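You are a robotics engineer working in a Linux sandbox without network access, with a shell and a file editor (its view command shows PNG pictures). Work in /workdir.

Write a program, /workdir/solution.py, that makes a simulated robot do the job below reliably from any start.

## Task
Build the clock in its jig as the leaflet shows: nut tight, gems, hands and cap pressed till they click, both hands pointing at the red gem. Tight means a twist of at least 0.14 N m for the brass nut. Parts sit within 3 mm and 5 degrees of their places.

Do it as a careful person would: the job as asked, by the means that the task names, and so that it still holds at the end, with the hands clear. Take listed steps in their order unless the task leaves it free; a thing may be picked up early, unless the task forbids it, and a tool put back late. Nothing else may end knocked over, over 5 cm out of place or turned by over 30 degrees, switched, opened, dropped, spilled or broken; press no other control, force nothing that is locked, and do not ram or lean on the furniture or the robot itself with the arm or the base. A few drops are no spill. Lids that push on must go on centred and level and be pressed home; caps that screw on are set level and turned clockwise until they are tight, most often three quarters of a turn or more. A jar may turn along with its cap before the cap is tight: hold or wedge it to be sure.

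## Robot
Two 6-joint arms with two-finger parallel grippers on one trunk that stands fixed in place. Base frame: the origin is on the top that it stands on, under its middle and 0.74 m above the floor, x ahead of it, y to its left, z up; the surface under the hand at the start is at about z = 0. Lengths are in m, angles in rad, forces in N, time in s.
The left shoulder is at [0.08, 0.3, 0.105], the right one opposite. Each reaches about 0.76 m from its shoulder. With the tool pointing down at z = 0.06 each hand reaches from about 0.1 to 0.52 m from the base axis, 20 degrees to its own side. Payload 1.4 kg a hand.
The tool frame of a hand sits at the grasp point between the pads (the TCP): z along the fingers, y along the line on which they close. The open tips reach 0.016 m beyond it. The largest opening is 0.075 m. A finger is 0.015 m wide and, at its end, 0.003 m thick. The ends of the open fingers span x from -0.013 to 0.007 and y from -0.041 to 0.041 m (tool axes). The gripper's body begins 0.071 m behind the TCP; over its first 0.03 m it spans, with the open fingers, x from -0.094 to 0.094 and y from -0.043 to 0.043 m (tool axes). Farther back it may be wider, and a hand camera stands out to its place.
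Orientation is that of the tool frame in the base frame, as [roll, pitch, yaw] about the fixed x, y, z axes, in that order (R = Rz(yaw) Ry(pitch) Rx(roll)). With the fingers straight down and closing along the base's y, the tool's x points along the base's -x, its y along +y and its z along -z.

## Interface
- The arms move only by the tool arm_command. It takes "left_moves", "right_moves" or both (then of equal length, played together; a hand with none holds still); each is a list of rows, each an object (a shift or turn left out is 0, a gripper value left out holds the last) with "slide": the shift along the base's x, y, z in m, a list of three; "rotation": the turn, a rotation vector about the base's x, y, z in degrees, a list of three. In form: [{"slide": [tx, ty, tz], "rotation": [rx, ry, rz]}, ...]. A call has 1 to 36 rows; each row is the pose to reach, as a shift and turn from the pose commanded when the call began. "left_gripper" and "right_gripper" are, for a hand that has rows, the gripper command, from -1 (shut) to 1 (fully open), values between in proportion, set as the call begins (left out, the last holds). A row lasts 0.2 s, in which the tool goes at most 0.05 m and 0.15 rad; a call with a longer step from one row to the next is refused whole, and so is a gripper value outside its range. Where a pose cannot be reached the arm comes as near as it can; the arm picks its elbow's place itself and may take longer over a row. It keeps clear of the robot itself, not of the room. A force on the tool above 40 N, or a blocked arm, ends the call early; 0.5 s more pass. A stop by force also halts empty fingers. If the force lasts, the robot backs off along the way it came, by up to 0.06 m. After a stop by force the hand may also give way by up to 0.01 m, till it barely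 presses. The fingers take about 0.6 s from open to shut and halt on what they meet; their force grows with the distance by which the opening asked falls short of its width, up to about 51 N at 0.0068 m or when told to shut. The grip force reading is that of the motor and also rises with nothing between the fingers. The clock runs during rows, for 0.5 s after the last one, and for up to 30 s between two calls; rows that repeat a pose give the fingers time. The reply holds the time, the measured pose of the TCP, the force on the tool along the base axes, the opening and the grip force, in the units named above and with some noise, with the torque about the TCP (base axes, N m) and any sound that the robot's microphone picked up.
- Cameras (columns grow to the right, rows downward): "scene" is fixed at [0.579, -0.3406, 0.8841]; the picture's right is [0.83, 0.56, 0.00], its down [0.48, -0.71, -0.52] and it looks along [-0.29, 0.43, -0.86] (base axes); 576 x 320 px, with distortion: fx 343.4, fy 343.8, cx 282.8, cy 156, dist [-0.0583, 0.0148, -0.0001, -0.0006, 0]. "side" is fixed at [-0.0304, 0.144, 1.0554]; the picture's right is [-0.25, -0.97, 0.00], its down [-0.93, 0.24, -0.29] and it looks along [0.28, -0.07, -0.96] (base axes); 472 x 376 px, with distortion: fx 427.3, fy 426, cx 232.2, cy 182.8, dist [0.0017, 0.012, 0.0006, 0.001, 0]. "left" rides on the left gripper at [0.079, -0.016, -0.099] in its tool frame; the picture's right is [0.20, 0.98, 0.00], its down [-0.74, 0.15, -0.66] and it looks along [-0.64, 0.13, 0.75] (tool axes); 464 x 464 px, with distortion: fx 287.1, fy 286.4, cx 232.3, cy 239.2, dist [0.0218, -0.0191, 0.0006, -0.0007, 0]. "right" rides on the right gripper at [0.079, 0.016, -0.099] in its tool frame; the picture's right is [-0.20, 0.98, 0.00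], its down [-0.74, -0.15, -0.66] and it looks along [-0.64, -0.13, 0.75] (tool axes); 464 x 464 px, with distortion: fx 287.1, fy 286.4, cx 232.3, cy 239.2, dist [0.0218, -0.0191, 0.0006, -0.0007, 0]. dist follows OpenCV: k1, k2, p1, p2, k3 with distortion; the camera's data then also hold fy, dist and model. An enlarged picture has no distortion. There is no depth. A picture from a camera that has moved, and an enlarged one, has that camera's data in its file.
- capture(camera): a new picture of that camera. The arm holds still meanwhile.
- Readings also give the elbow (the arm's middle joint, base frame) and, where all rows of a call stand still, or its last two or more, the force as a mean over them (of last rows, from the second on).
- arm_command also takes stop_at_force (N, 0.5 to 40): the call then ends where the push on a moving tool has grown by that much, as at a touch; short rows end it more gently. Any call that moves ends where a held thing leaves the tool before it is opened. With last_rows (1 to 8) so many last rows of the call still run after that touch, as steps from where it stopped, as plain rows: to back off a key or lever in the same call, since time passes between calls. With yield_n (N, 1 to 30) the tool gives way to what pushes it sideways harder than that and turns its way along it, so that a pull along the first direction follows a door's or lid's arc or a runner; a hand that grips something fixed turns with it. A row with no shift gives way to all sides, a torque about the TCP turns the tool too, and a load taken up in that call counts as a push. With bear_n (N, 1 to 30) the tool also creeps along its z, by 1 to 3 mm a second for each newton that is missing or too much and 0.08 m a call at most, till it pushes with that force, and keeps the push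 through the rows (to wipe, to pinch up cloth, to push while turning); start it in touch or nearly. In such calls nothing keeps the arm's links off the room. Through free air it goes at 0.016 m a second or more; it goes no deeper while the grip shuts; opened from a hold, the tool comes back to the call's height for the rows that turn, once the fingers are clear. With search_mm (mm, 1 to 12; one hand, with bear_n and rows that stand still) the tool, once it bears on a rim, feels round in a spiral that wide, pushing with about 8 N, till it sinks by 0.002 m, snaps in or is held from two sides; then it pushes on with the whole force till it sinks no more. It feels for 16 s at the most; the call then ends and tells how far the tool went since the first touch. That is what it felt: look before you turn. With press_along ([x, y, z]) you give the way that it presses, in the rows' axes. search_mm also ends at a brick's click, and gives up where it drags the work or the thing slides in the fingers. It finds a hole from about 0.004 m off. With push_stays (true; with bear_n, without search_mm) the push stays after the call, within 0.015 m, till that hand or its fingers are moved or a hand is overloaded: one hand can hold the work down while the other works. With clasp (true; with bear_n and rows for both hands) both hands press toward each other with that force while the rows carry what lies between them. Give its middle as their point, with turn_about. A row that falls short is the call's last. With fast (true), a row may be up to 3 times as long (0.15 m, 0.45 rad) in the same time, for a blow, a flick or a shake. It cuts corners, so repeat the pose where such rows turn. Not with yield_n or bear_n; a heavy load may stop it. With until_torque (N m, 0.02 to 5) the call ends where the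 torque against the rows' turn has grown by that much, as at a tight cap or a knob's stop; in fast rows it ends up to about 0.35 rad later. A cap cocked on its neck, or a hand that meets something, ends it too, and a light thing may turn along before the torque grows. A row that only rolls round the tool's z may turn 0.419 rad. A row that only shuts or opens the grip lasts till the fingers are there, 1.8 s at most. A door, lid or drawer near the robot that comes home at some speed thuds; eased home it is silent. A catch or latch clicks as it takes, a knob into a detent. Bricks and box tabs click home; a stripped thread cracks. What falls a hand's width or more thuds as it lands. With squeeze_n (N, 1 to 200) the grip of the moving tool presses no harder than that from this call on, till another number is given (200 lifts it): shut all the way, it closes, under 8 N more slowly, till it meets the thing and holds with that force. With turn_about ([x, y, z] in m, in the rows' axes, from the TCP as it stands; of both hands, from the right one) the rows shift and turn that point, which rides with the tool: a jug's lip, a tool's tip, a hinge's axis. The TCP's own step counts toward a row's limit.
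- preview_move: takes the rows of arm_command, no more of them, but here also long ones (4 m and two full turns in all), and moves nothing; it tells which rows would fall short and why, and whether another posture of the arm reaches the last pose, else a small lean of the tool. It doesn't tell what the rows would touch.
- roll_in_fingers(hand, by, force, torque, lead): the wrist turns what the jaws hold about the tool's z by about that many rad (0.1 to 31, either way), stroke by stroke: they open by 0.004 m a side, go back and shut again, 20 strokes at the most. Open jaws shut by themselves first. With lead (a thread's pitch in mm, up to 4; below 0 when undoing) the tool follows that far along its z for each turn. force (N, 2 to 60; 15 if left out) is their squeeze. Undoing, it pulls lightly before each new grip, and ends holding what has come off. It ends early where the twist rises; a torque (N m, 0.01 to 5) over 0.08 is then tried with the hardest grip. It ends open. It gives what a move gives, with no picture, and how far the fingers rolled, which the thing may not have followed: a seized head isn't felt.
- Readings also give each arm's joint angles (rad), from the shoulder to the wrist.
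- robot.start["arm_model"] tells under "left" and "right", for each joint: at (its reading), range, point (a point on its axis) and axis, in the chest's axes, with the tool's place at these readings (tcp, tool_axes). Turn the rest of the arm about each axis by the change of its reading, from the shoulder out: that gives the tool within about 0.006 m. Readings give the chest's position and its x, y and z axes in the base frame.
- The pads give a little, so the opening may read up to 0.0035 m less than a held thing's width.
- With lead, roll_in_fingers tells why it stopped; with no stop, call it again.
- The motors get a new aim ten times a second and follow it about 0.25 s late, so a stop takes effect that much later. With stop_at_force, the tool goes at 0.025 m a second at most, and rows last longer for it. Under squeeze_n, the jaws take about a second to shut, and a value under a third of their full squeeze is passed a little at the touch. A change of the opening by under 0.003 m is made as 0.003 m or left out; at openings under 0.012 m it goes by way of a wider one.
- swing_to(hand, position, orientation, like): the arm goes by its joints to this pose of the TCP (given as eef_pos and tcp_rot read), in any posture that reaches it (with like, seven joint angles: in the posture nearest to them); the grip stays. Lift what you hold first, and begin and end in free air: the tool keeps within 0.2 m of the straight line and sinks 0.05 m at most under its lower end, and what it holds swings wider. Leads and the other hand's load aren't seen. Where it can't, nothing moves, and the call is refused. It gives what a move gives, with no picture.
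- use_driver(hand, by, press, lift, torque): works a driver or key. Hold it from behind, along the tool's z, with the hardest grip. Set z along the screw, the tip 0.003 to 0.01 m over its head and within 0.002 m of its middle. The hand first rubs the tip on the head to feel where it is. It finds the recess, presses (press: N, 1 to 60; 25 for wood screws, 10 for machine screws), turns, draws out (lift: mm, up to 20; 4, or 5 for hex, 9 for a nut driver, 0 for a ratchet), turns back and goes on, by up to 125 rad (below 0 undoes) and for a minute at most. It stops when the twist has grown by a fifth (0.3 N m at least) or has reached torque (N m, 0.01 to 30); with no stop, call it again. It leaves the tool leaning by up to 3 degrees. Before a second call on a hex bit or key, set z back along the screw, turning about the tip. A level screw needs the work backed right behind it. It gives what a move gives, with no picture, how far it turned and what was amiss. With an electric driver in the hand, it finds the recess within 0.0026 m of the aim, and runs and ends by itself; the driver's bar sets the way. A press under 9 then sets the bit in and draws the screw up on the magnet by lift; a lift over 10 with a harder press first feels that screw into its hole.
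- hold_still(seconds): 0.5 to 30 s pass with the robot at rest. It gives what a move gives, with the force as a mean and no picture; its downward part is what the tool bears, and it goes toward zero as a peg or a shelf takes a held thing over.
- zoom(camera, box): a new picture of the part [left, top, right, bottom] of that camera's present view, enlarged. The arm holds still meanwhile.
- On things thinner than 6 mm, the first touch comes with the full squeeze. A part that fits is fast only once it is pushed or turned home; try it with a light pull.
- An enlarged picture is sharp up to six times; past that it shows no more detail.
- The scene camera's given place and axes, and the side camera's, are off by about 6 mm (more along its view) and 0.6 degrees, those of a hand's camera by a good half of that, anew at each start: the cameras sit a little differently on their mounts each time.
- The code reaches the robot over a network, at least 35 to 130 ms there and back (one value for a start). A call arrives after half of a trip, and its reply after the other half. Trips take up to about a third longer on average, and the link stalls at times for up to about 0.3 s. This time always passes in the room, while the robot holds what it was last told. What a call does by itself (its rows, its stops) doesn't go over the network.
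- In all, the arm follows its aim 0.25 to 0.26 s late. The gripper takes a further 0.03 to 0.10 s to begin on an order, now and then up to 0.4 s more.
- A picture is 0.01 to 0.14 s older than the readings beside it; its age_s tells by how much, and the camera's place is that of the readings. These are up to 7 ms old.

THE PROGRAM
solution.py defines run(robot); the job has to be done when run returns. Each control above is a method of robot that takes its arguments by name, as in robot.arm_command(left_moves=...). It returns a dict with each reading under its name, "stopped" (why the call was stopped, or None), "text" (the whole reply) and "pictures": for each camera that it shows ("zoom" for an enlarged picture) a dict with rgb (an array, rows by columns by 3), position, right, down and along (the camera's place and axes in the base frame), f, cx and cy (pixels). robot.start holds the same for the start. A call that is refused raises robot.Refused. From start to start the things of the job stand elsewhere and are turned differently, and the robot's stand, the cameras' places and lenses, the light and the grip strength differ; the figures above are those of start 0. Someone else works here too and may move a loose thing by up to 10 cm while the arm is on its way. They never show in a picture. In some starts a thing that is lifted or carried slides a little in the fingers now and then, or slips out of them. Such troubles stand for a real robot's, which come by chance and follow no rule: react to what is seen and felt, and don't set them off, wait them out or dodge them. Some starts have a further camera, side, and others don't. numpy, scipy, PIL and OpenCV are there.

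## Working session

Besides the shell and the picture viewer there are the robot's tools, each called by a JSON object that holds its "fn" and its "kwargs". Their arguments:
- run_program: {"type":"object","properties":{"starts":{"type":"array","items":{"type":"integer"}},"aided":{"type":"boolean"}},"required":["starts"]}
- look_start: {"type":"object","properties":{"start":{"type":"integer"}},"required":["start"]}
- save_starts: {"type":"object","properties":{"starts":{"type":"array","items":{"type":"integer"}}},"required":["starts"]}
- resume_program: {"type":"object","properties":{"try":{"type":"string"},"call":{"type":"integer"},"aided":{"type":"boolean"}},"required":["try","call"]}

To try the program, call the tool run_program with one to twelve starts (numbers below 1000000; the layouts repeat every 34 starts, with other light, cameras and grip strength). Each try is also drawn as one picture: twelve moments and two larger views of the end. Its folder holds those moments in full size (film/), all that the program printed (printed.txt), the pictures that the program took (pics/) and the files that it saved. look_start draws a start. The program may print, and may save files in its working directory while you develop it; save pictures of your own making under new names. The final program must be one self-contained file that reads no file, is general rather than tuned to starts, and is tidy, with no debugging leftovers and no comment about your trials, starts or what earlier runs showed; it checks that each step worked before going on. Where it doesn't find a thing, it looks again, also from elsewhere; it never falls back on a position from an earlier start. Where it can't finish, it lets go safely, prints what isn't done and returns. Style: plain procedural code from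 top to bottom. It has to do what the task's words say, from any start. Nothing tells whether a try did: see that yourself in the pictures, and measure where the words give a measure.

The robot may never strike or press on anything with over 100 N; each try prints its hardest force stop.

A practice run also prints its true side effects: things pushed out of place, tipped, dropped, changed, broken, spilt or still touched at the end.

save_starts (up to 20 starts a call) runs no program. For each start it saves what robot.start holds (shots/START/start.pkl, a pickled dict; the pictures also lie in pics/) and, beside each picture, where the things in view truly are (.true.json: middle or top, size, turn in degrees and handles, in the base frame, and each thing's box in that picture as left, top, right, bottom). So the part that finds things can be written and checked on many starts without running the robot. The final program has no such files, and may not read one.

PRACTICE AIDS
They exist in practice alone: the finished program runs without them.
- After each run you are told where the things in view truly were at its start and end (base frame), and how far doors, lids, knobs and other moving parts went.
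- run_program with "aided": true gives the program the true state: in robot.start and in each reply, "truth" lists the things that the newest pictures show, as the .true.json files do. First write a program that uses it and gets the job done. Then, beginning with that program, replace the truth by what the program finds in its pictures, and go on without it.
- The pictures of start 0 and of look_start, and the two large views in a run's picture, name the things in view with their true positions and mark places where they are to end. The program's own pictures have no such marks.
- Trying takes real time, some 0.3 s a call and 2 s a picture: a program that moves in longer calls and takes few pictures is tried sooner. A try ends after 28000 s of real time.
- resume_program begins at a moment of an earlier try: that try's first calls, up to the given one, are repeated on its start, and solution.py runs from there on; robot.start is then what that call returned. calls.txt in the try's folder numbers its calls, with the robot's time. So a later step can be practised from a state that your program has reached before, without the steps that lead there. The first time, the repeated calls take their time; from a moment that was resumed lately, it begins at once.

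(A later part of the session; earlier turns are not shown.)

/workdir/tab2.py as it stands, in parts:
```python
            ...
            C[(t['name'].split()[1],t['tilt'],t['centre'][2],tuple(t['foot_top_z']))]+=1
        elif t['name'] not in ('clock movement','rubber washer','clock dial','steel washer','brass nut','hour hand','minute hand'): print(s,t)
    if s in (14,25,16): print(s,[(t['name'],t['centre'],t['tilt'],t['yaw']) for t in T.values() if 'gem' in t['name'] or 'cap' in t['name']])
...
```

```bash
cd /workdir; for s in 152 154 158 159; do echo "== $s"; awk '/INJECT/{f=1} /CHECKPOINT rubber/{exit} f' runs/048_start$s/log.txt | grep -v "search\|plate\|ring \[" | sed -e 's/^\[\([0-9]*\) [0-9]*s\]/\1/' -e 's/, /,/g' -e 's/rubber washer/RW/' | grep -E "in hand|ring at|lies|TROUBLE|on top|onto|laid|inspect" | head -24 | cut -c1-130; done
```

```text
== 152
85 onto [0.6,-1.2,41.9]
88 onto [-1.2,-0.0,42.6]
93 in hand RW q 0.25 s 0.63 r[-1.6,-9.2,-0.2] s[0.4,-0.1,0.8] [-1.1,-0.1,12.6]
93 ring at [0.9,-0.4,20.4] 0.24
93 TROUBLE in set_in the RW does not go over the shaft True
93 TROUBLE RW the rubber washer does not go over the shaft
98 in hand RW q 0.27 s 0.74 r[-1.4,-15.4,-0.1] s[-1.3,-0.5,7.0] [-2.6,-0.4,18.8]
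100 laid r[0.2,0.3,0.3] s[-0.2,1.5,7.6] (179.7 -28.4 8.3 y-34.5 t3.5) [-1.1,0.7,1.9]
103 inspect left RW (176.9 -33.3 0.5 y-2.9 t0.8) q 0.8 s 0.93 moved [-2.9,-4.9,-7.8] sunk -0.32
111 inspect left RW (175.9 -32.3 0.9 y-1.6 t0.9) q 0.78 s 0.93 moved [-1.0,1.1,0.7] sunk -0.72
121 in hand RW q 0.8 s 0.75 r[1.2,-6.5,0.1] s[-0.7,0.3,1.5] [-0.3,0.3,16.1]
125 in hand RW q 0.78 s 0.77 r[0.4,1.3,-0.0] s[-0.0,0.0,0.1] [-0.4,0.4,16.2]
129 in hand RW q 0.76 s 0.7 r[-0.1,0.1,-0.4] s[-0.1,0.0,0.0] [-0.5,0.4,16.2]
131 onto [-1.0,-0.0,41.3]
136 in hand RW q 0.77 s 0.86 r[-1.1,3.7,0.2] s[0.8,-0.2,-1.1] [0.2,0.1,15.1]
136 ring at [0.2,1.2,22.6] 3.9
140 lies RW (0.4 -0.0 2.0 y3.4 t1.3) 0.79 0.72
== 154
110 onto [1.1,0.6,41.6]
113 onto [1.7,0.9,41.2]
116 onto [0.5,-0.3,43.1]
121 in hand RW q 0.6 s 0.77 r[1.5,-34.4,-0.3] s[1.3,-0.0,-2.6] [0.4,0.1,7.6]
121 ring at [3.1,2.4,22.4] 33.83
121 TROUBLE in set_in the RW does not go over the shaft True
121 TROUBLE RW the rubber washer does not go over the shaft
125 in hand RW q 0.79 s 0.79 r[-1.4,-15.7,-1.6] s[1.2,0.0,-2.6] [2.0,0.1,5.4]
128 laid r[0.3,0.1,0.2] s[-0.6,0.7,4.5] (179.4 60.6 12.3 y75.6 t40.6) [1.7,-3.4,5.2]
131 inspect left RW (180.7 54.7 1.9 y-4.5 t3.0) q 0.82 s 0.92 moved [1.8,-6.9,-10.0] sunk -1.26
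138 inspect left RW (183.0 54.4 0.3 y-3.4 t0.8) q 0.75 s 0.93 moved [2.4,-0.4,-0.3] sunk -0.1
147 in hand RW q 0.67 s 0.44 r[0.8,-6.6,0.5] s[-0.6,0.2,1.3] [-0.2,0.3,16.2]
150 in hand RW q 0.48 s 0.02 r[0.2,-0.2,-0.0] s[-0.1,0.1,-0.1] [-0.3,0.4,16.1]
153 in hand RW q 0.69 s 0.49 r[0.9,1.8,-0.2] s[-0.0,-0.0,0.4] [-0.5,0.4,16.4]
155 onto [-0.9,0.5,42.6]
160 in hand RW q 0.73 s 0.77 r[-2.1,3.3,-0.4] s[0.9,-0.1,-1.1] [0.3,0.1,15.3]
160 ring at [-0.6,0.2,22.9] 3.49
164 lies RW (-0.6 0.5 2.1 y-1.2 t1.1) 0.76 0.68
== 158
125 onto [0.9,-0.8,42.0]
128 onto [-3.8,1.5,42.3]
131 onto [-0.2,0.4,43.2]
136 in hand RW q 0.66 s 0.83 r[-2.7,-27.9,-0.8] s[2.9,0.0,-3.7] [-1.6,0.1,6.9]
136 ring at [-4.1,3.6,22.7] 27.22
136 TROUBLE in set_in the RW does not go over the shaft True
136 TROUBLE RW the rubber washer does not go over the shaft
141 in hand RW q 0.73 s 0.64 r[0.6,-27.9,0.6] s[0.6,-0.1,-2.5] [-0.2,0.0,4.9]
143 laid r[-0.3,0.0,-0.1] s[0.4,-1.4,3.5] (180.4 28.7 12.3 y-11.5 t60.5) [-1.5,1.9,5.1]
146 inspect left RW (183.6 20.8 -0.7 y-1.6 t0.4) q 0.84 s 0.95 moved [3.9,-9.4,-12.0] sunk 0.82
153 inspect left RW (182.7 22.8 0.3 y-1.5 t0.8) q 0.8 s 0.93 moved [-0.9,2.0,0.2] sunk -0.1
162 in hand RW q 0.7 s 0.61 r[1.2,-6.7,0.1] s[-2.1,0.2,2.1] [-2.5,0.2,16.7]
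165 in hand RW q 0.71 s 0.71 r[0.9,0.4,0.5] s[-0.1,0.2,0.1] [-2.6,0.4,16.8]
168 in hand RW q 0.75 s 0.7 r[0.6,-0.2,0.3] s[-0.1,-0.0,0.1] [-2.7,0.4,16.9]
170 onto [-0.7,0.5,42.2]
175 in hand RW q 0.68 s 0.84 r[-6.4,-4.6,-1.5] s[-0.9,0.2,-7.2] [-3.5,0.3,9.8]
175 ring at [0.5,1.4,29.2] 7.24
179 lies RW (-0.4 0.0 1.9 y4.0 t16.8) 0.19 -0.75
187 pressed on top [-2.5,-0.3,2.9] [-1.0,-1.4,5.0]
192 lies RW (0.4 0.4 2.5 y0.2 t30.1) 0.2 -0.78
194 TROUBLE RW the rubber washer is not home
197 inspect left RW (356.8 192.9 42.1 y3.0 t12.1) q 0.8 s 0.88 moved [-0.0,-0.1,0.5] sunk 1.83
204 in hand RW q 0.68 s 0.8 r[1.6,-6.1,0.6] s[-2.1,0.0,4.3] [-2.8,0.1,16.7]
207 in hand RW q 0.74 s 0.81 r[2.4,0.1,0.0] s[-0.6,0.1,0.9] [-3.5,0.3,17.6]
== 159
94 onto [0.8,0.0,41.3]
99 in hand RW q 0.65 s 0.73 r[-6.2,12.9,1.2] s[2.2,0.4,-2.6] [-3.4,0.3,4.4]
99 ring at [0.1,2.5,23.2] 13.85
103 lies RW (-0.8 -0.4 4.5 y-6.3 t29.7) 0.21 -0.7
108 pressed on top [-0.0,-1.2,3.9] [-0.1,0.0,0.9]
113 lies RW (-0.4 -1.0 3.3 y-2.5 t26.9) 0.18 -0.71
133 TROUBLE RW the rubber washer is not home
```

```bash
cd /workdir && ls && wc -l src/* && cat src/72_install.py
```

```text
__pycache__
a1.py
a2.py
a3.py
a4.py
a5.py
a6.py
a7.py
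a8.py
b1.py
b2.py
b3.py
b4.py
b5.py
b6.py
b7.py
b8.py
b9.py
blob.py
c1.py
c2.py
c3.py
c4.py
c5.py
c6.py
c7.py
c8.py
cam0.py
cl
cov.py
d.pkl
d1.py
d2.py
dev.py
e.py
e1.py
e2.py
e3.py
e4.py
e5.py
e6.py
e7.py
e8.py
e9.py
ed.py
exp.py
exp1.py
exp2.py
f1.py
f2.py
f3.py
f4.py
f5.py
f6.py
f7.py
final.py
g1.py
g2.py
g3.py
g4.py
g5.py
g6.py
guard.py
h1.py
h2.py
i1.py
i10.py
i2.py
i3.py
i4.py
i5.py
i6.py
i7.py
i8.py
i9.py
ids.pkl
j1.py
j2.py
k1.py
k2.py
k3.py
k4.py
k5.py
k6.py
k7.py
k8.py
lf.sh
lg.sh
lib0.py
lint.py
log.txt
m1.py
m2.py
meta.pkl
mk.sh
mont.py
none.py
p1.py
p2.py
p3.py
p4.py
p5.py
p6.py
pc.py
pics
plot.py
pm.py
q1.py
q2.pkl
q2.py
q3.py
q4.npy
q4.py
q5.py
q6.py
q7.py
q8.py
r1.pkl
r1.py
r2.py
r3.py
raw.py
replay.py
res.py
res1.pkl
res2.pkl
res3.pkl
res4.pkl
runs
s1.py
s2.py
s3.py
s4.py
s5.pkl
s5.py
s6.py
s7.py
s8.py
sc.npy
sc.py
sc2.npy
sc2.py
shapefit.py
shots
solution.py
src
src_031
src_033
src_034
src_035
src_040
src_042
src_045
src_046
src_old
src_pre038
start0
stats.pkl
strip.py
t1.py
t2.py
t3.py
t4.py
t5.py
t6.py
t7.py
tab.py
tab2.py
u1.py
u2.py
u3.py
u4.py
u5.py
u6.py
u7.py
v
vis.py
w1.py
w2.py
w3.py
w4.py
w5.py
w6.py
w7.py
x1.py
x10.py
x2.py
x3.py
x4.py
x5.py
x6.py
x7.py
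x8.py
x9.py
y1.py
y2.py
y3.py
y4.py
y5.py
z1.py
z10.py
z11.py
z12.py
z13.py
z2.py
z3.py
z4.py
z5.py
z6.py
z7.py
z8.py
z9.py
    99 src/10_geometry.py
    40 src/15_shapes.py
    46 src/16_parts.py
   137 src/20_arm.py
   301 src/30_vision.py
    72 src/35_table.py
   143 src/37_moving.py
   117 src/40_survey.py
   232 src/45_small.py
   111 src/50_search.py
   202 src/60_plan.py
   279 src/70_handle.py
   345 src/72_install.py
   176 src/75_dial.py
    55 src/80_nut.py
    74 src/90_job.py
  2429 total


# ---------------------------------------------------------------- setting parts in

PUSH, SEARCH, TRIES, OVER_PIN = 28, 6, 8, 0.083
# Ever wider ways over a seat on which a part is rubbed to find its hole, in mm ahead and to the left.
STROKES = ([], [(4, 0), (-4, 0)], [(4, 2.7), (-4, 2.7), (-4, -2.7), (4, -2.7)])
# The gap between the finger tips for pressing on a part, and the height of its top, in mm.
TOPS = {"rubber washer": (13, 4), "steel washer": (13, 2), "cap": (0, 12), **dict.fromkeys(GEMS, (0, 13.2))}

flaws = []


def move_jig(change):
    for thing in things:
        if thing.fixed:
            thing.T = change @ thing.T


def check_host(hand, host, least=0.2):
    """Takes the place of the base or the dial anew, as this hand's camera sees it from where it is."""
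    view, shape = take(hand), SHAPES[host.kind]
    slack = [0.7 * DEG, 0.7 * DEG, 2 * DEG, 4 * MM, 4 * MM, 2.5 * MM]
    found = fit([view], shape, host.T, slack, 4 * MM)
    if found.quality < 0.5 or np.linalg.norm((found.T - host.T)[:3, 3]) > 3 * MM:
        starts = match(view, shape, [shifted(host.T, z * MM * UP) for z in (-4, 0, 4)], grid([0.014, 0.014, 0], 2 * MM), 2 * MM)
        found = max([found] + [fit([view], shape, T, slack, 2.5 * MM, expected=host.T) for _, T in starts[:2]], key=lambda found: found.quality)
    log("host", host.kind, "q", found.quality, dm(difference(found.T, host.T)))
    if found.quality < least:
        raise Trouble(f"the {hand} camera does not show the {host.kind}")
    if host.fixed:
        move_jig(found.T @ inverse(host.T))
    host.T = found.T


def seat_of(step, height=0.0):
    return step.host.T @ step.spun @ pose(None, UP * height)


def over_seat(held, step, height):
    """The pose of the tool that holds the part this high over its seat."""
    return seat_of(step, height) @ inverse(held.inside)


def offset_from_seat(held, step):
    return placed(inverse(seat_of(step)), (tool(held.hand) @ held.inside)[:3, 3])


def come_onto(held, step):
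    """Comes down to just over where the part enters. The joints keep their aim best on a way that goes on downward."""
    for tries in range(5):
        for above in (9, 6, 3) if tries or offset_from_seat(held, step)[2] < step.entry + 7.5 * MM else (6, 3):
            follow(held.hand, [over_seat(held, step, step.entry + above * MM)], 0.004)
        log("onto", offset_from_seat(held, step) / MM)
        if np.hypot(*offset_from_seat(held, step)[:2]) < (1.1 + 0.2 * tries) * MM:
            return


def line_up(held, step):
    """Brings the part over its seat, looking at both before each move."""
    kind = held.thing.kind
    for looks in range(6):
        check_host(held.hand, step.host)
        if check_grip(held) < 0.45 and "hand" in kind:
            held.direct = False
            raise Trouble(f"the blade of the {kind} does not show between the fingers")
        if kind not in POINTED:
            step.spun = step.spun @ level((0, 0, 0), yaw_of(inverse(seat_of(step)) @ held.thing.T))
        off, askew = offset_from_seat(held, step), np.linalg.norm(difference(held.thing.T, seat_of(step))[:3])
        log("off", off / MM, askew / DEG)
        if np.hypot(*off[:2]) < 3.5 * MM and askew < (3 + 0.3 * looks) * DEG:
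            return
        settle(held.hand, over_seat(held, step, step.entry + 10 * MM), 1.8 * MM, 2 * MM)
    raise Trouble(f"the {kind} could not be lined up")


def crooked(held):
    """Whether the gem sits askew between the pads."""
    return abs(held.inside[1, 2]) > np.sin(4 * DEG) or gap_of(held.hand) > width_of(held.thing.kind) - 0.6 * MM


def gauge_depth(held, step):
    """Stands the gem's stem on the dial beside its hole. The height at which it then shows tells how the camera misjudges distance."""
    hand = held.hand
    inward = -7 * MM * unit((seat_of(step) - step.host.T)[:3, 3] * [1, 1, 0])
    settle(hand, shifted(over_seat(held, step, step.entry + 4 * MM), inward), 1.5 * MM, 2 * MM)
    press(hand, 3)
    check_host(hand, step.host)
    check_grip(held)
    sight = unit(placed(held.inside, waist(held.thing.kind)) - mount(hand)[:3, 3])
    too_high = np.clip(offset_from_seat(held, step)[2] - step.entry, -5 * MM, 5 * MM)
    log("gauge", hand, offset_from_seat(held, step) / MM, reading[hand + "_contact_force"])
    change = sight * too_high / min(tool(hand)[2, :3] @ sight, -0.6)
    held.inside, held.error = shifted(held.inside, -change), held.error + change
    if not crooked(held):
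        depth_errors[hand].append(held.error)
    rise(hand, 5 * MM)


def sink_to(held, step, height, force):
    """Lets the part down till it bears. Where it does so too high it is slid to the middle, and then felt in."""
    press(held.hand, force)
    for tries in range(4):
        log("sunk to", offset_from_seat(held, step) / MM, reading[held.hand + "_contact_force"])
        if not still_held(held):
            break
        if offset_from_seat(held, step)[2] < height + 3.5 * MM:
            return
        if tries == 0:
            rub(held, step, [])
        if tries < 3:
            press(held.hand, force, SEARCH if tries == 1 else None)
    raise Trouble(f"the {held.thing.kind} does not go down to its seat")


def clicked():
    """Whether the part has clicked home and has not popped out again."""
    heard = " ".join(sounds)
    return max(heard.rfind("snap"), heard.rfind("click")) > heard.rfind("pop")


def lower_movement(held, step):
    sink_to(held, step, 0.0, 6)


def thread_on(held, step, height):
    """Lowers a ring over the shaft to this height, step by step, and looks that it hasn't caught on the way."""
    for at in (step.entry - 2 * MM, step.entry - 7 * MM, step.entry - 12 * MM, height):
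        follow(held.hand, [over_seat(held, step, at)], 0.004)
        log("ring", offset_from_seat(held, step) / MM)
    clearness = check_grip(held)
    log("ring at", offset_from_seat(held, step) / MM, tilt_of(held.thing.T) / DEG)
    if clearness < 0.5 or np.hypot(*offset_from_seat(held, step)[:2]) > 4.5 * MM or tilt_of(held.thing.T) > 15 * DEG:
        held.direct = False
        raise Trouble(f"the {held.thing.kind} does not go over the shaft")


def lower_washer(held, step):
    """From the top of the thread the washer slides down by itself."""
    thread_on(held, step, step.drop)


def lower_nut(held, step):
    thread_on(held, step, 0.014)
    sink_to(held, step, step.drop, 3)


def rub(held, step, stroke):
    """Slides the part along the stroke and to the middle of its seat, under a light push. The arm yields a little before it slides."""
    ahead = unit(-tool(held.hand)[:3, 0] * [1, 1, 0])
    off = (tool(held.hand) @ held.inside - seat_of(step))[:3, 3] * [1, 1, 0]
    if np.linalg.norm(off) > 5 * MM or not still_held(held):
        raise Trouble(f"the {held.thing.kind} has skidded off its seat")
    way, end = [np.eye(4)], -off - (0 if stroke else 1.5 * MM) * unit(off)
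    for place in [(x * ahead + y * np.cross(UP, ahead)) * MM - off for x, y in stroke] + [end] * 3:
        way += between(way[-1], pose(None, place), 1.2 * MM, 1)
    command(held.hand, [difference(T, way[0]) for T in way[1:]], bear_n=5, press_along=[0, 0, -1])
    log("rubbed to", offset_from_seat(held, step) / MM, reading[held.hand + "_contact_force"])


def push_home(held, step):
    """After the click some push is kept on, or the hand would pull the part out again as it springs back."""
    press(held.hand, PUSH)
    log("pressed to", offset_from_seat(held, step) / MM, reading[held.hand + "_contact_force"])
    press(held.hand, 7 if clicked() else 1, rows=5)
    log("relaxed to", offset_from_seat(held, step) / MM, reading[held.hand + "_contact_force"])


def press_in(held, step):
    """Presses the part till it clicks, rubbing it over its seat while it doesn't. One that is in without a click is left there."""
    hand, entered = held.hand, max(step.entry - 3.5 * MM, 2.9 * MM)
    press(hand, 5)
    log("touched at", offset_from_seat(held, step) / MM, reading[hand + "_contact_force"])
    for stroke in STROKES:
        if stroke or np.hypot(*offset_from_seat(held, step)[:2]) > 0.9 * MM:
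            rub(held, step, stroke)
        if not clicked() and offset_from_seat(held, step)[2] < max(entered, 7.5 * MM * (stroke is STROKES[-1])):
            push_home(held, step)
        if clicked():
            return
    check_host(hand, step.host)
    check_grip(held)
    log("no click at", offset_from_seat(held, step) / MM)
    on_pin = step.entry > 0.01 and offset_from_seat(held, step)[2] < entered
    if np.linalg.norm(offset_from_seat(held, step) / ([3 * MM, 3 * MM, 1] if on_pin else [1.7 * MM, 1.7 * MM, 5 * MM])) > 1:
        rise(hand, 5 * MM)
        if not clicked():
            raise Trouble(f"the {held.thing.kind} does not find its way in")
        press(hand, 1)


def press_on_top(held, step, force):
    """Pushes the part down with the finger tips, which straddle the shaft where that stands out."""
    hand, (gap, top) = held.hand, TOPS[held.thing.kind]
    R = tool(hand)[:3, :3]
    lowest = [np.clip(-60 * R[2, 0], -5, 5) * MM, 0, 0.016]
    set_gap(hand, gap * MM)
    for height, allowed in ((0.018, 2 * MM), (0.008, 0.8 * MM)):
        settle(hand, pose(R, seat_of(step, top * MM + height)[:3, 3] - R @ lowest), allowed, 2 * MM)
    press(hand, force)
    log("pressed on top", placed(inverse(seat_of(step)), placed(tool(hand), lowest)) / MM, reading[hand + "_contact_force"])
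    press(hand, 1, rows=5)
    rise(hand, 0.03)
    set_gap(hand, open_gap(held.thing.kind))


def lie_on_seat(held, step):
    """Looks how the part lies, in the frame of its seat. None where it isn't about on the seat."""
    hand, kind = held.hand, held.thing.kind
    check_host(hand, step.host)
    view = close_up(hand, seat_of(step)[:3, 3], span_of(kind)[1] + 0.02)
    starts = [seat_of(step, height) for height in (0, 4 * MM)]
    if "hand" in kind:
        turned = [seat_of(step, height * MM) @ level((0, 0, 0), yaw * DEG) for height in (0, 4, 8) for yaw in range(0, 360, 8)]
        starts += [T for _, T in trace(view, kind, turned, 1.6 * MM)[:4]]
    fits = [fit_small(view, kind, T, [5 * DEG] * 3 + [2 * MM, 2 * MM, 3 * MM], 2 * MM) for T in starts]
    found = max(fits, key=lambda found: found.quality - 30 * np.linalg.norm((found.T - seat_of(step))[:2, 3]))
    lies = inverse(seat_of(step)) @ found.T
    log("lies", kind, lies, found.quality, found.score)
    return lies if found.quality > 0.45 and np.hypot(*lies[:2, 3]) < 4 * MM else None


def lies_home(held, step):
    lies = lie_on_seat(held, step)
    return lies is not None and abs(lies[2, 3]) < 5.5 * MM and tilt_of(lies) < 9 * DEG


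def movement_is_in(held, step):
    """Looks from where the hand is, and in doubt from higher up on either side."""
    return lies_home(held, step) or any(look_from_above(held.hand, seat_of(step)[:3, 3], aside * DEG) and lies_home(held, step) for aside in (40, -40))


def washer_is_down(held, step):
    if lies_home(held, step):
        return True
    press_on_top(held, step, 3)
    return lies_home(held, step)


def nut_is_on(held, step):
    """Feels for the nut on the thread."""
    hand = held.hand
    settle(hand, over_seat(held, step, step.drop), 2 * MM, 2 * MM)
    set_gap(hand, 0.0, 10)
    there = still_held(held)
    set_gap(hand, open_gap("nut"))
    rise(hand, 0.035)
    return there


def has_clicked(held, step):
    for _ in range(2):
        if not clicked() and lies_home(held, step):
            press_on_top(held, step, PUSH)
    log("placed", lies_home(held, step))
    return clicked()


def take_on_shaft(held, step, lies):
    """Pinches a clock hand that lies loose on its shaft, high on its hub so that the tips stay clear of what is under it."""
    hand, kind = held.hand, held.thing.kind
    turned = level((0, 0, 0), np.clip(yaw_of(lies), -0.6, 0.6))
    grip = seat_of(step, (1.3 - held.pick.higher) * MM) @ turned @ inverse(held.pick.inside)
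    set_gap(hand, open_gap(kind))
    settle(hand, shifted(grip, 0.012 * UP), 1.5 * MM, 3 * MM)
    settle(hand, grip, 1 * MM, 0.8 * MM)
    log("on shaft", dm(difference(tool(hand), grip)))
    held.inside = inverse(tool(hand)) @ seat_of(step) @ level((0, 0, 0), yaw_of(lies))
    return shut_on(hand, kind, 0.0)


def aim(held, step):
    """Turns the pinched clock hand on its shaft. Returns whether its blade is seen to point at the red gem."""
    for looks in range(4):
        check_host(held.hand, step.host)
        clearness = check_grip(held)
        off = yaw_of(inverse(seat_of(step)) @ held.thing.T)
        log("aim", off / DEG, offset_from_seat(held, step) / MM)
        if abs(off) < (1.5 + 0.5 * looks) * DEG:
            return clearness > 0.45
        about = seat_of(step) @ level((0, 0, 0), -np.clip(off, -0.9, 0.9)) @ inverse(seat_of(step))
        follow(held.hand, [about @ tool(held.hand)], 0.004)
    return False


def points_at_twelve(held, step):
    """A clock hand that has not clicked yet is taken again, aimed and pressed. After the click it no longer turns."""
    hand, kind = held.hand, held.thing.kind
    for tries in range(5):
        set_gap(hand, 0.05)
        lies = lie_on_seat(held, step)
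        if clicked() or tries == 4:
            break
        there = take_on_shaft(held, step, np.eye(4) if lies is None else lies)
        if there and aim(held, step):
            push_home(held, step)
        set_gap(hand, open_gap(kind))
        rise(hand, 0.03)
        if not there and lies is None:
            break
    if clicked() and lies is not None and abs(yaw_of(lies)) > 5 * DEG:
        flaws.append(f"aiming the {kind} at the red gem")
    return clicked()


def set_in(held, step, missed):
    """Takes the part to its seat, lets go and checks it. One that slips out over the seat may have dropped into it."""
    hand, thing = held.hand, held.thing
    way = way_to_set(hand, thing.kind, held.inside, step, room_around(all_but(thing)), 0.01)
    if way is None:
        held.direct = False
        raise Trouble(f"the {thing.kind} cannot reach its seat as it is held")
    step.spun = way.spun
    sounds.clear()
    reach_for(hand, shifted(way.T, (step.entry + 0.010) * UP))
    try:
        line_up(held, step)
        if thing.kind in GEMS and (len(depth_errors[hand]) < 3 or missed or crooked(held)):
            gauge_depth(held, step)
            line_up(held, step)
        come_onto(held, step)
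        step.lower(held, step)
    except Trouble as trouble:
        log("TROUBLE in set_in", trouble, still_held(held))
        if still_held(held) and not clicked():
            raise
    let_go(held, max(OVER_PIN - placed(tool(hand), 0.016 * UP)[2], 0.0))
    thing.T = step.host.T @ way.seat
    if not step.is_home(held, step):
        look_for_fallen(thing)
        raise Trouble(f"the {thing.kind} is not home")
    thing.T, thing.fixed = step.host.T @ way.seat, True


def install(kind, step):
    """Sets a part of this kind in a free seat of the step, and tries again where that fails."""
    for attempt in range(TRIES):
        try:
            if attempt:
                recover(keep=attempt % 2 == 1)
            return set_in(holding["left"] or holding["right"] or fetch(kind, step), step, attempt > 0)
        except Trouble as trouble:
            print(f"{kind}: {trouble}")
            log("TROUBLE", kind, trouble)
    raise Trouble(f"the {kind} could not be set in")
```

```bash
cd /workdir && cat src/45_small.py && cat exp2.py && cat mk.sh
```

```text
# ---------------------------------------------------------------- finding the small parts

GEMS = ("red gem", "blue gem", "green gem", "pink gem", "gem")  # the last is one whose colour does not show
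TUMBLING = GEMS + ("cap",)
POINTED = ("movement", "hour hand", "minute hand")
# The tilts in degrees at which the parts may rest.
SMALL = {**dict.fromkeys(POINTED + ("rubber washer", "steel washer", "nut"), [0]), **dict.fromkeys(GEMS, [0, 31, 90, 118, 134, 180]),
         "cap": [0, 90, 125, 180]}
# The colours by which parts are first spotted, with the least and most square mm of it and the kinds that it may be.
SEEDS = {"label": (150, 1000, ["movement"]), "rubber": (200, 700, ["rubber washer"]), "steel": (100, 500, ["steel washer"]),
         "black": (150, 900, ["hour hand"]), "pale": (150, 900, ["minute hand"]), "purple": (12, 200, ["cap"]),
         **{kind.split()[0]: (12, 300, [kind]) for kind in GEMS[:4]}, "brass": (50, 700, ["nut", "cap", "gem"])}

false_sightings = []
fallen = set()


def waist(kind):
    """The middle of the band by which the part is gripped, in its own frame."""
    return UP * {"movement": 25, "rubber washer": 2, "steel washer": 1}.get(kind, 4) * MM


def centre(thing):
    return placed(thing.T, waist(thing.kind))


def floor_map():
    return height_map([thing for thing in things if thing.kind not in SMALL])


def waist_height(kind, rotation, floor, point):
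    """How high the waist of the part is when it rests on the floor near the point."""
    in_hole = kind in GEMS and rotation[2, 2] > 0.97 and floor > BOARD_TOP + MM and any(
        np.linalg.norm((placed(tray.T, np.array(TRAY_HOLES) * MM) - point)[:, :2], axis=1).min() < 0.015 for tray in all_of("tray"))
    return floor + rotation[2] @ waist(kind) - (0 if in_hole else np.min(corners_of(kind) @ rotation[2]))


def by_waist(kind, rotation, point):
    return pose(rotation, point - rotation @ waist(kind))


def floors_behind(view, kind, point, floors):
    """The heights of the floors on which the part may rest if it lies on the line of sight to the point."""
    def under(point, reach=5 * MM):
        return height_at(floors, point + grid([reach, reach, 0], 5 * MM))

    if kind not in TUMBLING:
        return [np.median(under(point)) if kind == "movement" else under(point).max()]
    if kind == "cap" and abs(height_at(floors, on_plane(view, project(view, point), POST_TOP + 5 * MM)[0]) - POST_TOP) < MM:
        return [POST_TOP]
    met = [floor for floor in np.unique(under(point, 0.03))
           if abs(floor + 7 * MM - point[2]) < 0.026 and floor in under(on_plane(view, project(view, point), floor + 7 * MM))]
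    return met or [np.median(under(point))]


def ways_to_rest(view, kind, point, floors, like=None):
    """The poses in which the part may lie on the line of sight to the point; for a clock hand, turned about like that pose."""
    on_its_rim = [90] if kind in fallen & {"nut", "rubber washer"} else []
    turns = [turn(UP * yaw * DEG) @ turn([0, tilt * DEG, 0]) for tilt in SMALL[kind] + on_its_rim
             for yaw in range(0, 360, 8 if kind in POINTED else 20 if tilt % 180 else 360)]
    if like is not None and "hand" in kind:
        turns = [R for R in turns if abs(wrap(yaw_of(R) - yaw_of(like))) < 20 * DEG]
    return [by_waist(kind, R, on_plane(view, project(view, point), waist_height(kind, R, floor, point))[0])
            for floor in floors_behind(view, kind, point, floors) for R in turns]


def overlay(view, kind, starts, reach):
    """Slides a drawing of each start over the picture. For each: the share of it that its colours fill, and the pose there."""
    middle, span = placed(starts[0], waist(kind)), np.linalg.norm(corners_of(kind) - waist(kind), axis=1).max()
    size = pixel_size(view, middle)
    grain = max(min(span / 26, 1 * MM), reach / 60)
    zoom = size / grain
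    half, slide = int(1.3 * span / size * zoom) + 4, int(reach / size * zoom) + 1
    offsets = np.arange(-half - slide, half + slide + 1) / zoom
    pixels = (project(view, middle) + np.stack(np.meshgrid(offsets, offsets), -1)).astype(np.float32)
    rgb = cv2.remap(cv2.GaussianBlur(view.rgb, (0, 0), 0.4 / min(zoom, 1)), pixels, None, cv2.INTER_LINEAR, borderMode=cv2.BORDER_REPLICATE)
    counts = cv2.remap(open_pixels(view), pixels, None, cv2.INTER_NEAREST)
    colours = sorted({piece.colour for piece in SHAPES[kind]} - {None})
    if counts.any():
        rgb[counts == 0] = np.median(rgb[counts > 0], axis=0)
    window = 2 * [int(0.022 / grain)]
    likes = [likeness(rgb, colour, window) for colour in colours]
    glare = np.clip(rgb.min(-1) - 2, -1, 0)
    if kind in TUMBLING:
        glare = 1.5 * likeness(rgb, "pale", window) * np.clip(4 * rgb.mean(-1) - 4.4, 0, 1) - 1
    votes = [np.clip(4 * (like - min(np.percentile(like * counts, 72 if reach and kind in TUMBLING else 50), 0.5)) - 1, glare, 1) * counts for like in likes]
    results = []
    for T in starts:
        drawing, anchor = np.zeros((2 * half + 1, 2 * half + 1), np.uint8), placed(T, waist(kind))
        from_above = (view.eye - anchor) @ T[:3, 2] > 0
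        for piece in SHAPES[kind] if from_above else [piece for piece in SHAPES[kind][::-1] if piece.planes is not None]:
            corners = ((project(view, placed(T, piece.points)) - project(view, anchor)) * zoom * 0.97 + half) * 16
            cv2.fillConvexPoly(drawing, cv2.convexHull(corners.astype(np.int32)), (colours + [None]).index(piece.colour) + 1, cv2.LINE_8, 4)
        total = 0
        for i, vote in enumerate(votes):
            region = (drawing == i + 1).astype(np.float32)
            ring = cv2.dilate(region, np.ones((5, 5), np.uint8)) - region
            total = total + cv2.matchTemplate(vote, region, cv2.TM_CCORR) - cv2.matchTemplate(np.maximum(vote, 0), ring, cv2.TM_CCORR)
        best = np.array(np.unravel_index(total.argmax(), total.shape)[::-1])
        results.append((total.max(), np.sum((drawing > 0) & (drawing <= len(colours))), shifted(T, view.T[:3, :2] @ (best - slide) * size / zoom)))
    area = max(np.mean([area for _, area, _ in results]), 1)
    return sorted(((total / area, T) for total, _, T in results), key=lambda entry: -entry[0])


def trace(view, kind, starts, reach):
    """Slides the outline of a clock hand over the picture's sharp edges, turning it a little. Gives what overlay gives."""
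    turned = [T @ level((0, 0, 0), a * DEG) for T in starts for a in (-2.7, 0, 2.7)]
    return match(view, SHAPES[kind], turned, grid([reach, reach, 0], 0.8 * MM), 0.8 * MM, 100, contrast)


def grounded(view, found, floors):
    """The found pose, slid along the line of sight onto the likeliest floor."""
    point, R = centre(found), found.T[:3, :3]
    doubt = 2 * MM + 10 * pixel_size(view, point)
    options = []
    for floor in np.unique(height_at(floors, point + grid([0.024, 0.024, 0], 3 * MM))):
        moved = on_plane(view, project(view, point), waist_height(found.kind, R, floor, point))[0]
        over = np.any(height_at(floors, moved + grid([3 * MM, 3 * MM, 0], 3 * MM)) == floor)
        options.append((((moved[2] - point[2]) / doubt) ** 2 + 12 * (not over) - min(floor, 0.05) / (6 * MM), moved))
    return by_waist(found.kind, R, min(options, key=lambda option: option[0])[1])


def fit_small(view, kind, T, slack, reach, axes=np.eye(3), expected=None, size_doubt=0.01, plain=False):
    """Fits the part about its waist; plain: to edges of any colour. The score tells how well its colours fill its outline."""
    offset = pose(None, waist(kind))
    shape = [Record(colour=None if plain else piece.colour, points=piece.points - waist(kind),
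                    planes=None if piece.planes is None else piece.planes @ offset) for piece in SHAPES[kind]]
    found = fit([view], shape, T @ offset, slack, reach, axes, 200, None if expected is None else expected @ offset, size_doubt)
    found.T, found.kind = found.T @ inverse(offset), kind
    found.score = overlay(view, kind, [found.T], 0)[0][0]
    return found


def kind_by_dome(view, T):
    """The kind of the gem at T by the colour of its dome, or "gem" where that is in doubt."""
    dome = np.concatenate([circle(r * MM, z * MM) for r, z in ((7.1, 9.6), (6.2, 11.4), (4.6, 13), (2, 13.4))])
    points = placed(T, dome[~blocked(placed(inverse(T), view.eye), dome, SHAPES["gem"], -0.05 * MM)])
    points = points[in_sight(view, points)]
    rgb = sample(view, project(view, points)[None]) if len(points) else np.ones((1, 1, 3))
    rgb = rgb[likeness(rgb, "jewel") > 0.6]
    if len(rgb) < max(5, 0.3 * len(points)):
        return "gem"
    red, green, blue = np.median(rgb / rgb.max(1, keepdims=True), axis=0)
    if red < max(green, blue):
        return "green gem" if green > blue else "blue gem"
    paleness, doubt = 2 * blue - green - 0.54, 0.11 * np.sin(min(tilt_of(T), np.pi / 2))
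    if paleness > doubt or any(thing.fixed for thing in all_of("red gem")):
        return "pink gem"
    return "red gem" if paleness < -doubt else "gem"


def both_ways_round(view, T, floor):
    """The two poses of the movement on the floor in which its label shows as it does at T."""
    label = SHAPES["movement"][1].points.mean(0)
    seen = on_plane(view, project(view, placed(T, label)), floor + label[2])[0]
    return [level(seen, yaw_of(T) + half) @ pose(None, -label) for half in (0, np.pi)]


def locate(view, kind, starts, reach, floors):
    """The best fit of a resting part that lies within reach of one of these poses, or None. sunk: how far under its floor it seems."""
    sharp = pixel_size(view, starts[0][:3, 3]) < 0.35 * MM
    shiny = sharp and kind in TUMBLING
    ranked = trace(view, kind, starts, reach) if sharp and "hand" in kind else overlay(view, kind, starts, reach)
    if ranked[0][0] < (-0.5 if shiny else 0.12):
        return None
    tilt = 4 * DEG if sharp and kind not in POINTED else 0.5 * DEG
    tries = [(T, tilt, 0.0) for _, T in ranked[:3 if sharp else 1]]
    if kind == "movement":
        tries += [(T, tilt, 0.0) for T in both_ways_round(view, ranked[0][1], starts[0][2, 3])]
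    if shiny:
        ranked = overlay(view, kind, ways_to_rest(view, kind, placed(ranked[0][1], waist(kind)), floors), 6 * MM)
        by_tilt_and_floor = {(round(tilt_of(T), 2), round(placed(inverse(view.T) @ T, waist(kind))[2], 3)): T
                             for score, T in ranked[::-1] if score > ranked[0][0] - 0.5}
        tries = [(T, 0.4 * DEG, 0.0) for T in [ranked[1][1], *by_tilt_and_floor.values()]] + [(ranked[0][1], 6 * DEG, 0.15)]
    fits = [(fit_small(view, kind, T, [free, free, 10 * DEG] + [4 * MM if sharp else 1 * MM] * 3, (2.2 if kind in POINTED else 1.5) * MM,
                       size_doubt=0.005, plain=shiny), handicap) for T, free, handicap in tries]
    found = max(fits, key=lambda entry: entry[0].quality + 0.6 * entry[0].score - entry[1])[0]
    resting = grounded(view, found, floors)
    slack = [0.4 * DEG if shiny else 0.3 * tilt] * 2 + [10 * DEG, 8 * MM, 8 * MM, (2.5 if sharp else 1) * MM]
    found = fit_small(view, kind, found.T if sharp else resting, slack, 1.2 * MM, expected=resting, size_doubt=0.01 if sharp else 0.025, plain=shiny)
    found.sunk = (resting - found.T)[2] @ [*waist(kind), 1]
    if shiny and abs(found.sunk) > 5 * MM:
        found.T, found.sunk, found.quality = resting, 0.0, found.quality - 0.15
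    if kind in GEMS:
        found.kind = kind_by_dome(view, found.T)
    if shiny:
        least, fill = 0.68 if centre(found)[2] > BASE_TOP and found.kind not in GEMS[:4] else 0.5, 0.0
    else:
        least, fill = 0.25 if kind in GEMS[:4] + ("cap",) else 0.55 if "hand" in kind and not sharp else 0.45, 0.15
    return found if found.quality > least and found.score > fill and share_in_sight(view, SHAPES[kind], found.T) > (0.5 if sharp else 0.7) else None


def examine(view, thing, reach, floors):
    """The part that a close view shows within reach of the thing, or None. Gems and the cap may have been taken for each other."""
    kinds = [thing.kind] if thing.kind not in TUMBLING else ["gem"] if all_of("cap") and thing.kind != "cap" else ["gem", "cap"]
    fits = [locate(view, kind, ways_to_rest(view, kind, centre(thing), floors, thing.T), reach, floors) for kind in kinds]
    return max((found for found in fits if found and found.quality > 0.4), key=lambda found: found.quality + 0.5 * found.score, default=None)


def noted_near(view, point, radius):
    """The parts that are noted close to the line of sight to the point."""
    ray = unit(point - view.eye)
    return [thing for thing in things if thing.kind in SMALL and any(
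        np.linalg.norm(np.cross(placed(thing.T, piece.points.mean(0)) - view.eye, ray)) < radius for piece in SHAPES[thing.kind])]


def find_small(views, on_clock=()):
    """Notes the parts that the views show, going by the clearest sightings first. Only the given kinds are sought on the clock."""
    def wanted(kinds):
        return [kind for kind in kinds if kind in GEMS or not all_of(kind)]

    floors = floor_map()
    seeds = [(colour == "brass", pixel_size(view, seed) / unit(view.eye - seed)[2], view, kinds, seed) for view in views
             for colour, (least, most, kinds) in SEEDS.items() if wanted(kinds)
             for seed in patches(view, colour, 0.016, least, most) if pixel_size(view, seed) < 1.15 * MM]
    for only_brass, _, view, kinds, seed in sorted(seeds, key=lambda entry: entry[:2]):
        highest = 0.05 if set(kinds) & set(on_clock) else 0.02
        by_leaflet = only_brass and seed[0] > the("base").T[0, 3] + 0.16
        if by_leaflet or height_at(floors, seed) > highest or noted_near(view, seed, 11 * MM) and kinds != ["movement"]:
            continue
        fits = [locate(view, kind, ways_to_rest(view, kind, seed, floors), 0.036 if kind in POINTED else 0.007, floors) for kind in wanted(kinds)]
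        found = max(filter(None, fits), key=lambda found: found.quality + found.score, default=None)
        if found and found.kind == "movement":
            for shaft_taken_for_a_part in noted_near(view, centre(found), 12 * MM):
                forget(shaft_taken_for_a_part)
        if not found or found.T[2, 3] > highest + 0.015 or noted_near(view, centre(found), 9 * MM):
            continue
        mistaken = sum(np.linalg.norm(centre(found) - place) < 0.012 for place in false_sightings) > 1
        if not mistaken and (found.quality > 0.38 or found.T[2, 3] < 0.035):
            note("gem" if only_brass and found.kind == "cap" else found.kind, shifted(found.T, found.sunk * UP))
JOB=[k for k in JOB if 'gem' not in k]
LIMIT=2400
ONCE=set()
plain_onto,plain_down,plain_pick=come_onto,come_down,pick_up
def come_onto(held,step):
    if held.thing.kind=='rubber washer' and 'r' not in ONCE:
        ONCE.add('r'); held.inside=shifted(held.inside,np.array([-4.7*MM,0,0])); log('INJECT aim')
    plain_onto(held,step)
NOW=['']
def pick_up(thing,pick,step):
    NOW[0]=thing.kind; return plain_pick(thing,pick,step)
def come_down(hand,T):
    deeper='hand' in NOW[0] and T[2,3]>0.028
    return plain_down(hand,shifted(T,-3*MM*UP*deeper))
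#!/bin/bash
# mk.sh [experiment]: concatenates the sources into solution.py
cd /workdir
if [ -n "$1" ]; then cat src/*.py dev.py "$@" > solution.py; else cat src/*.py > solution.py; fi
python3 -m py_compile solution.py
```

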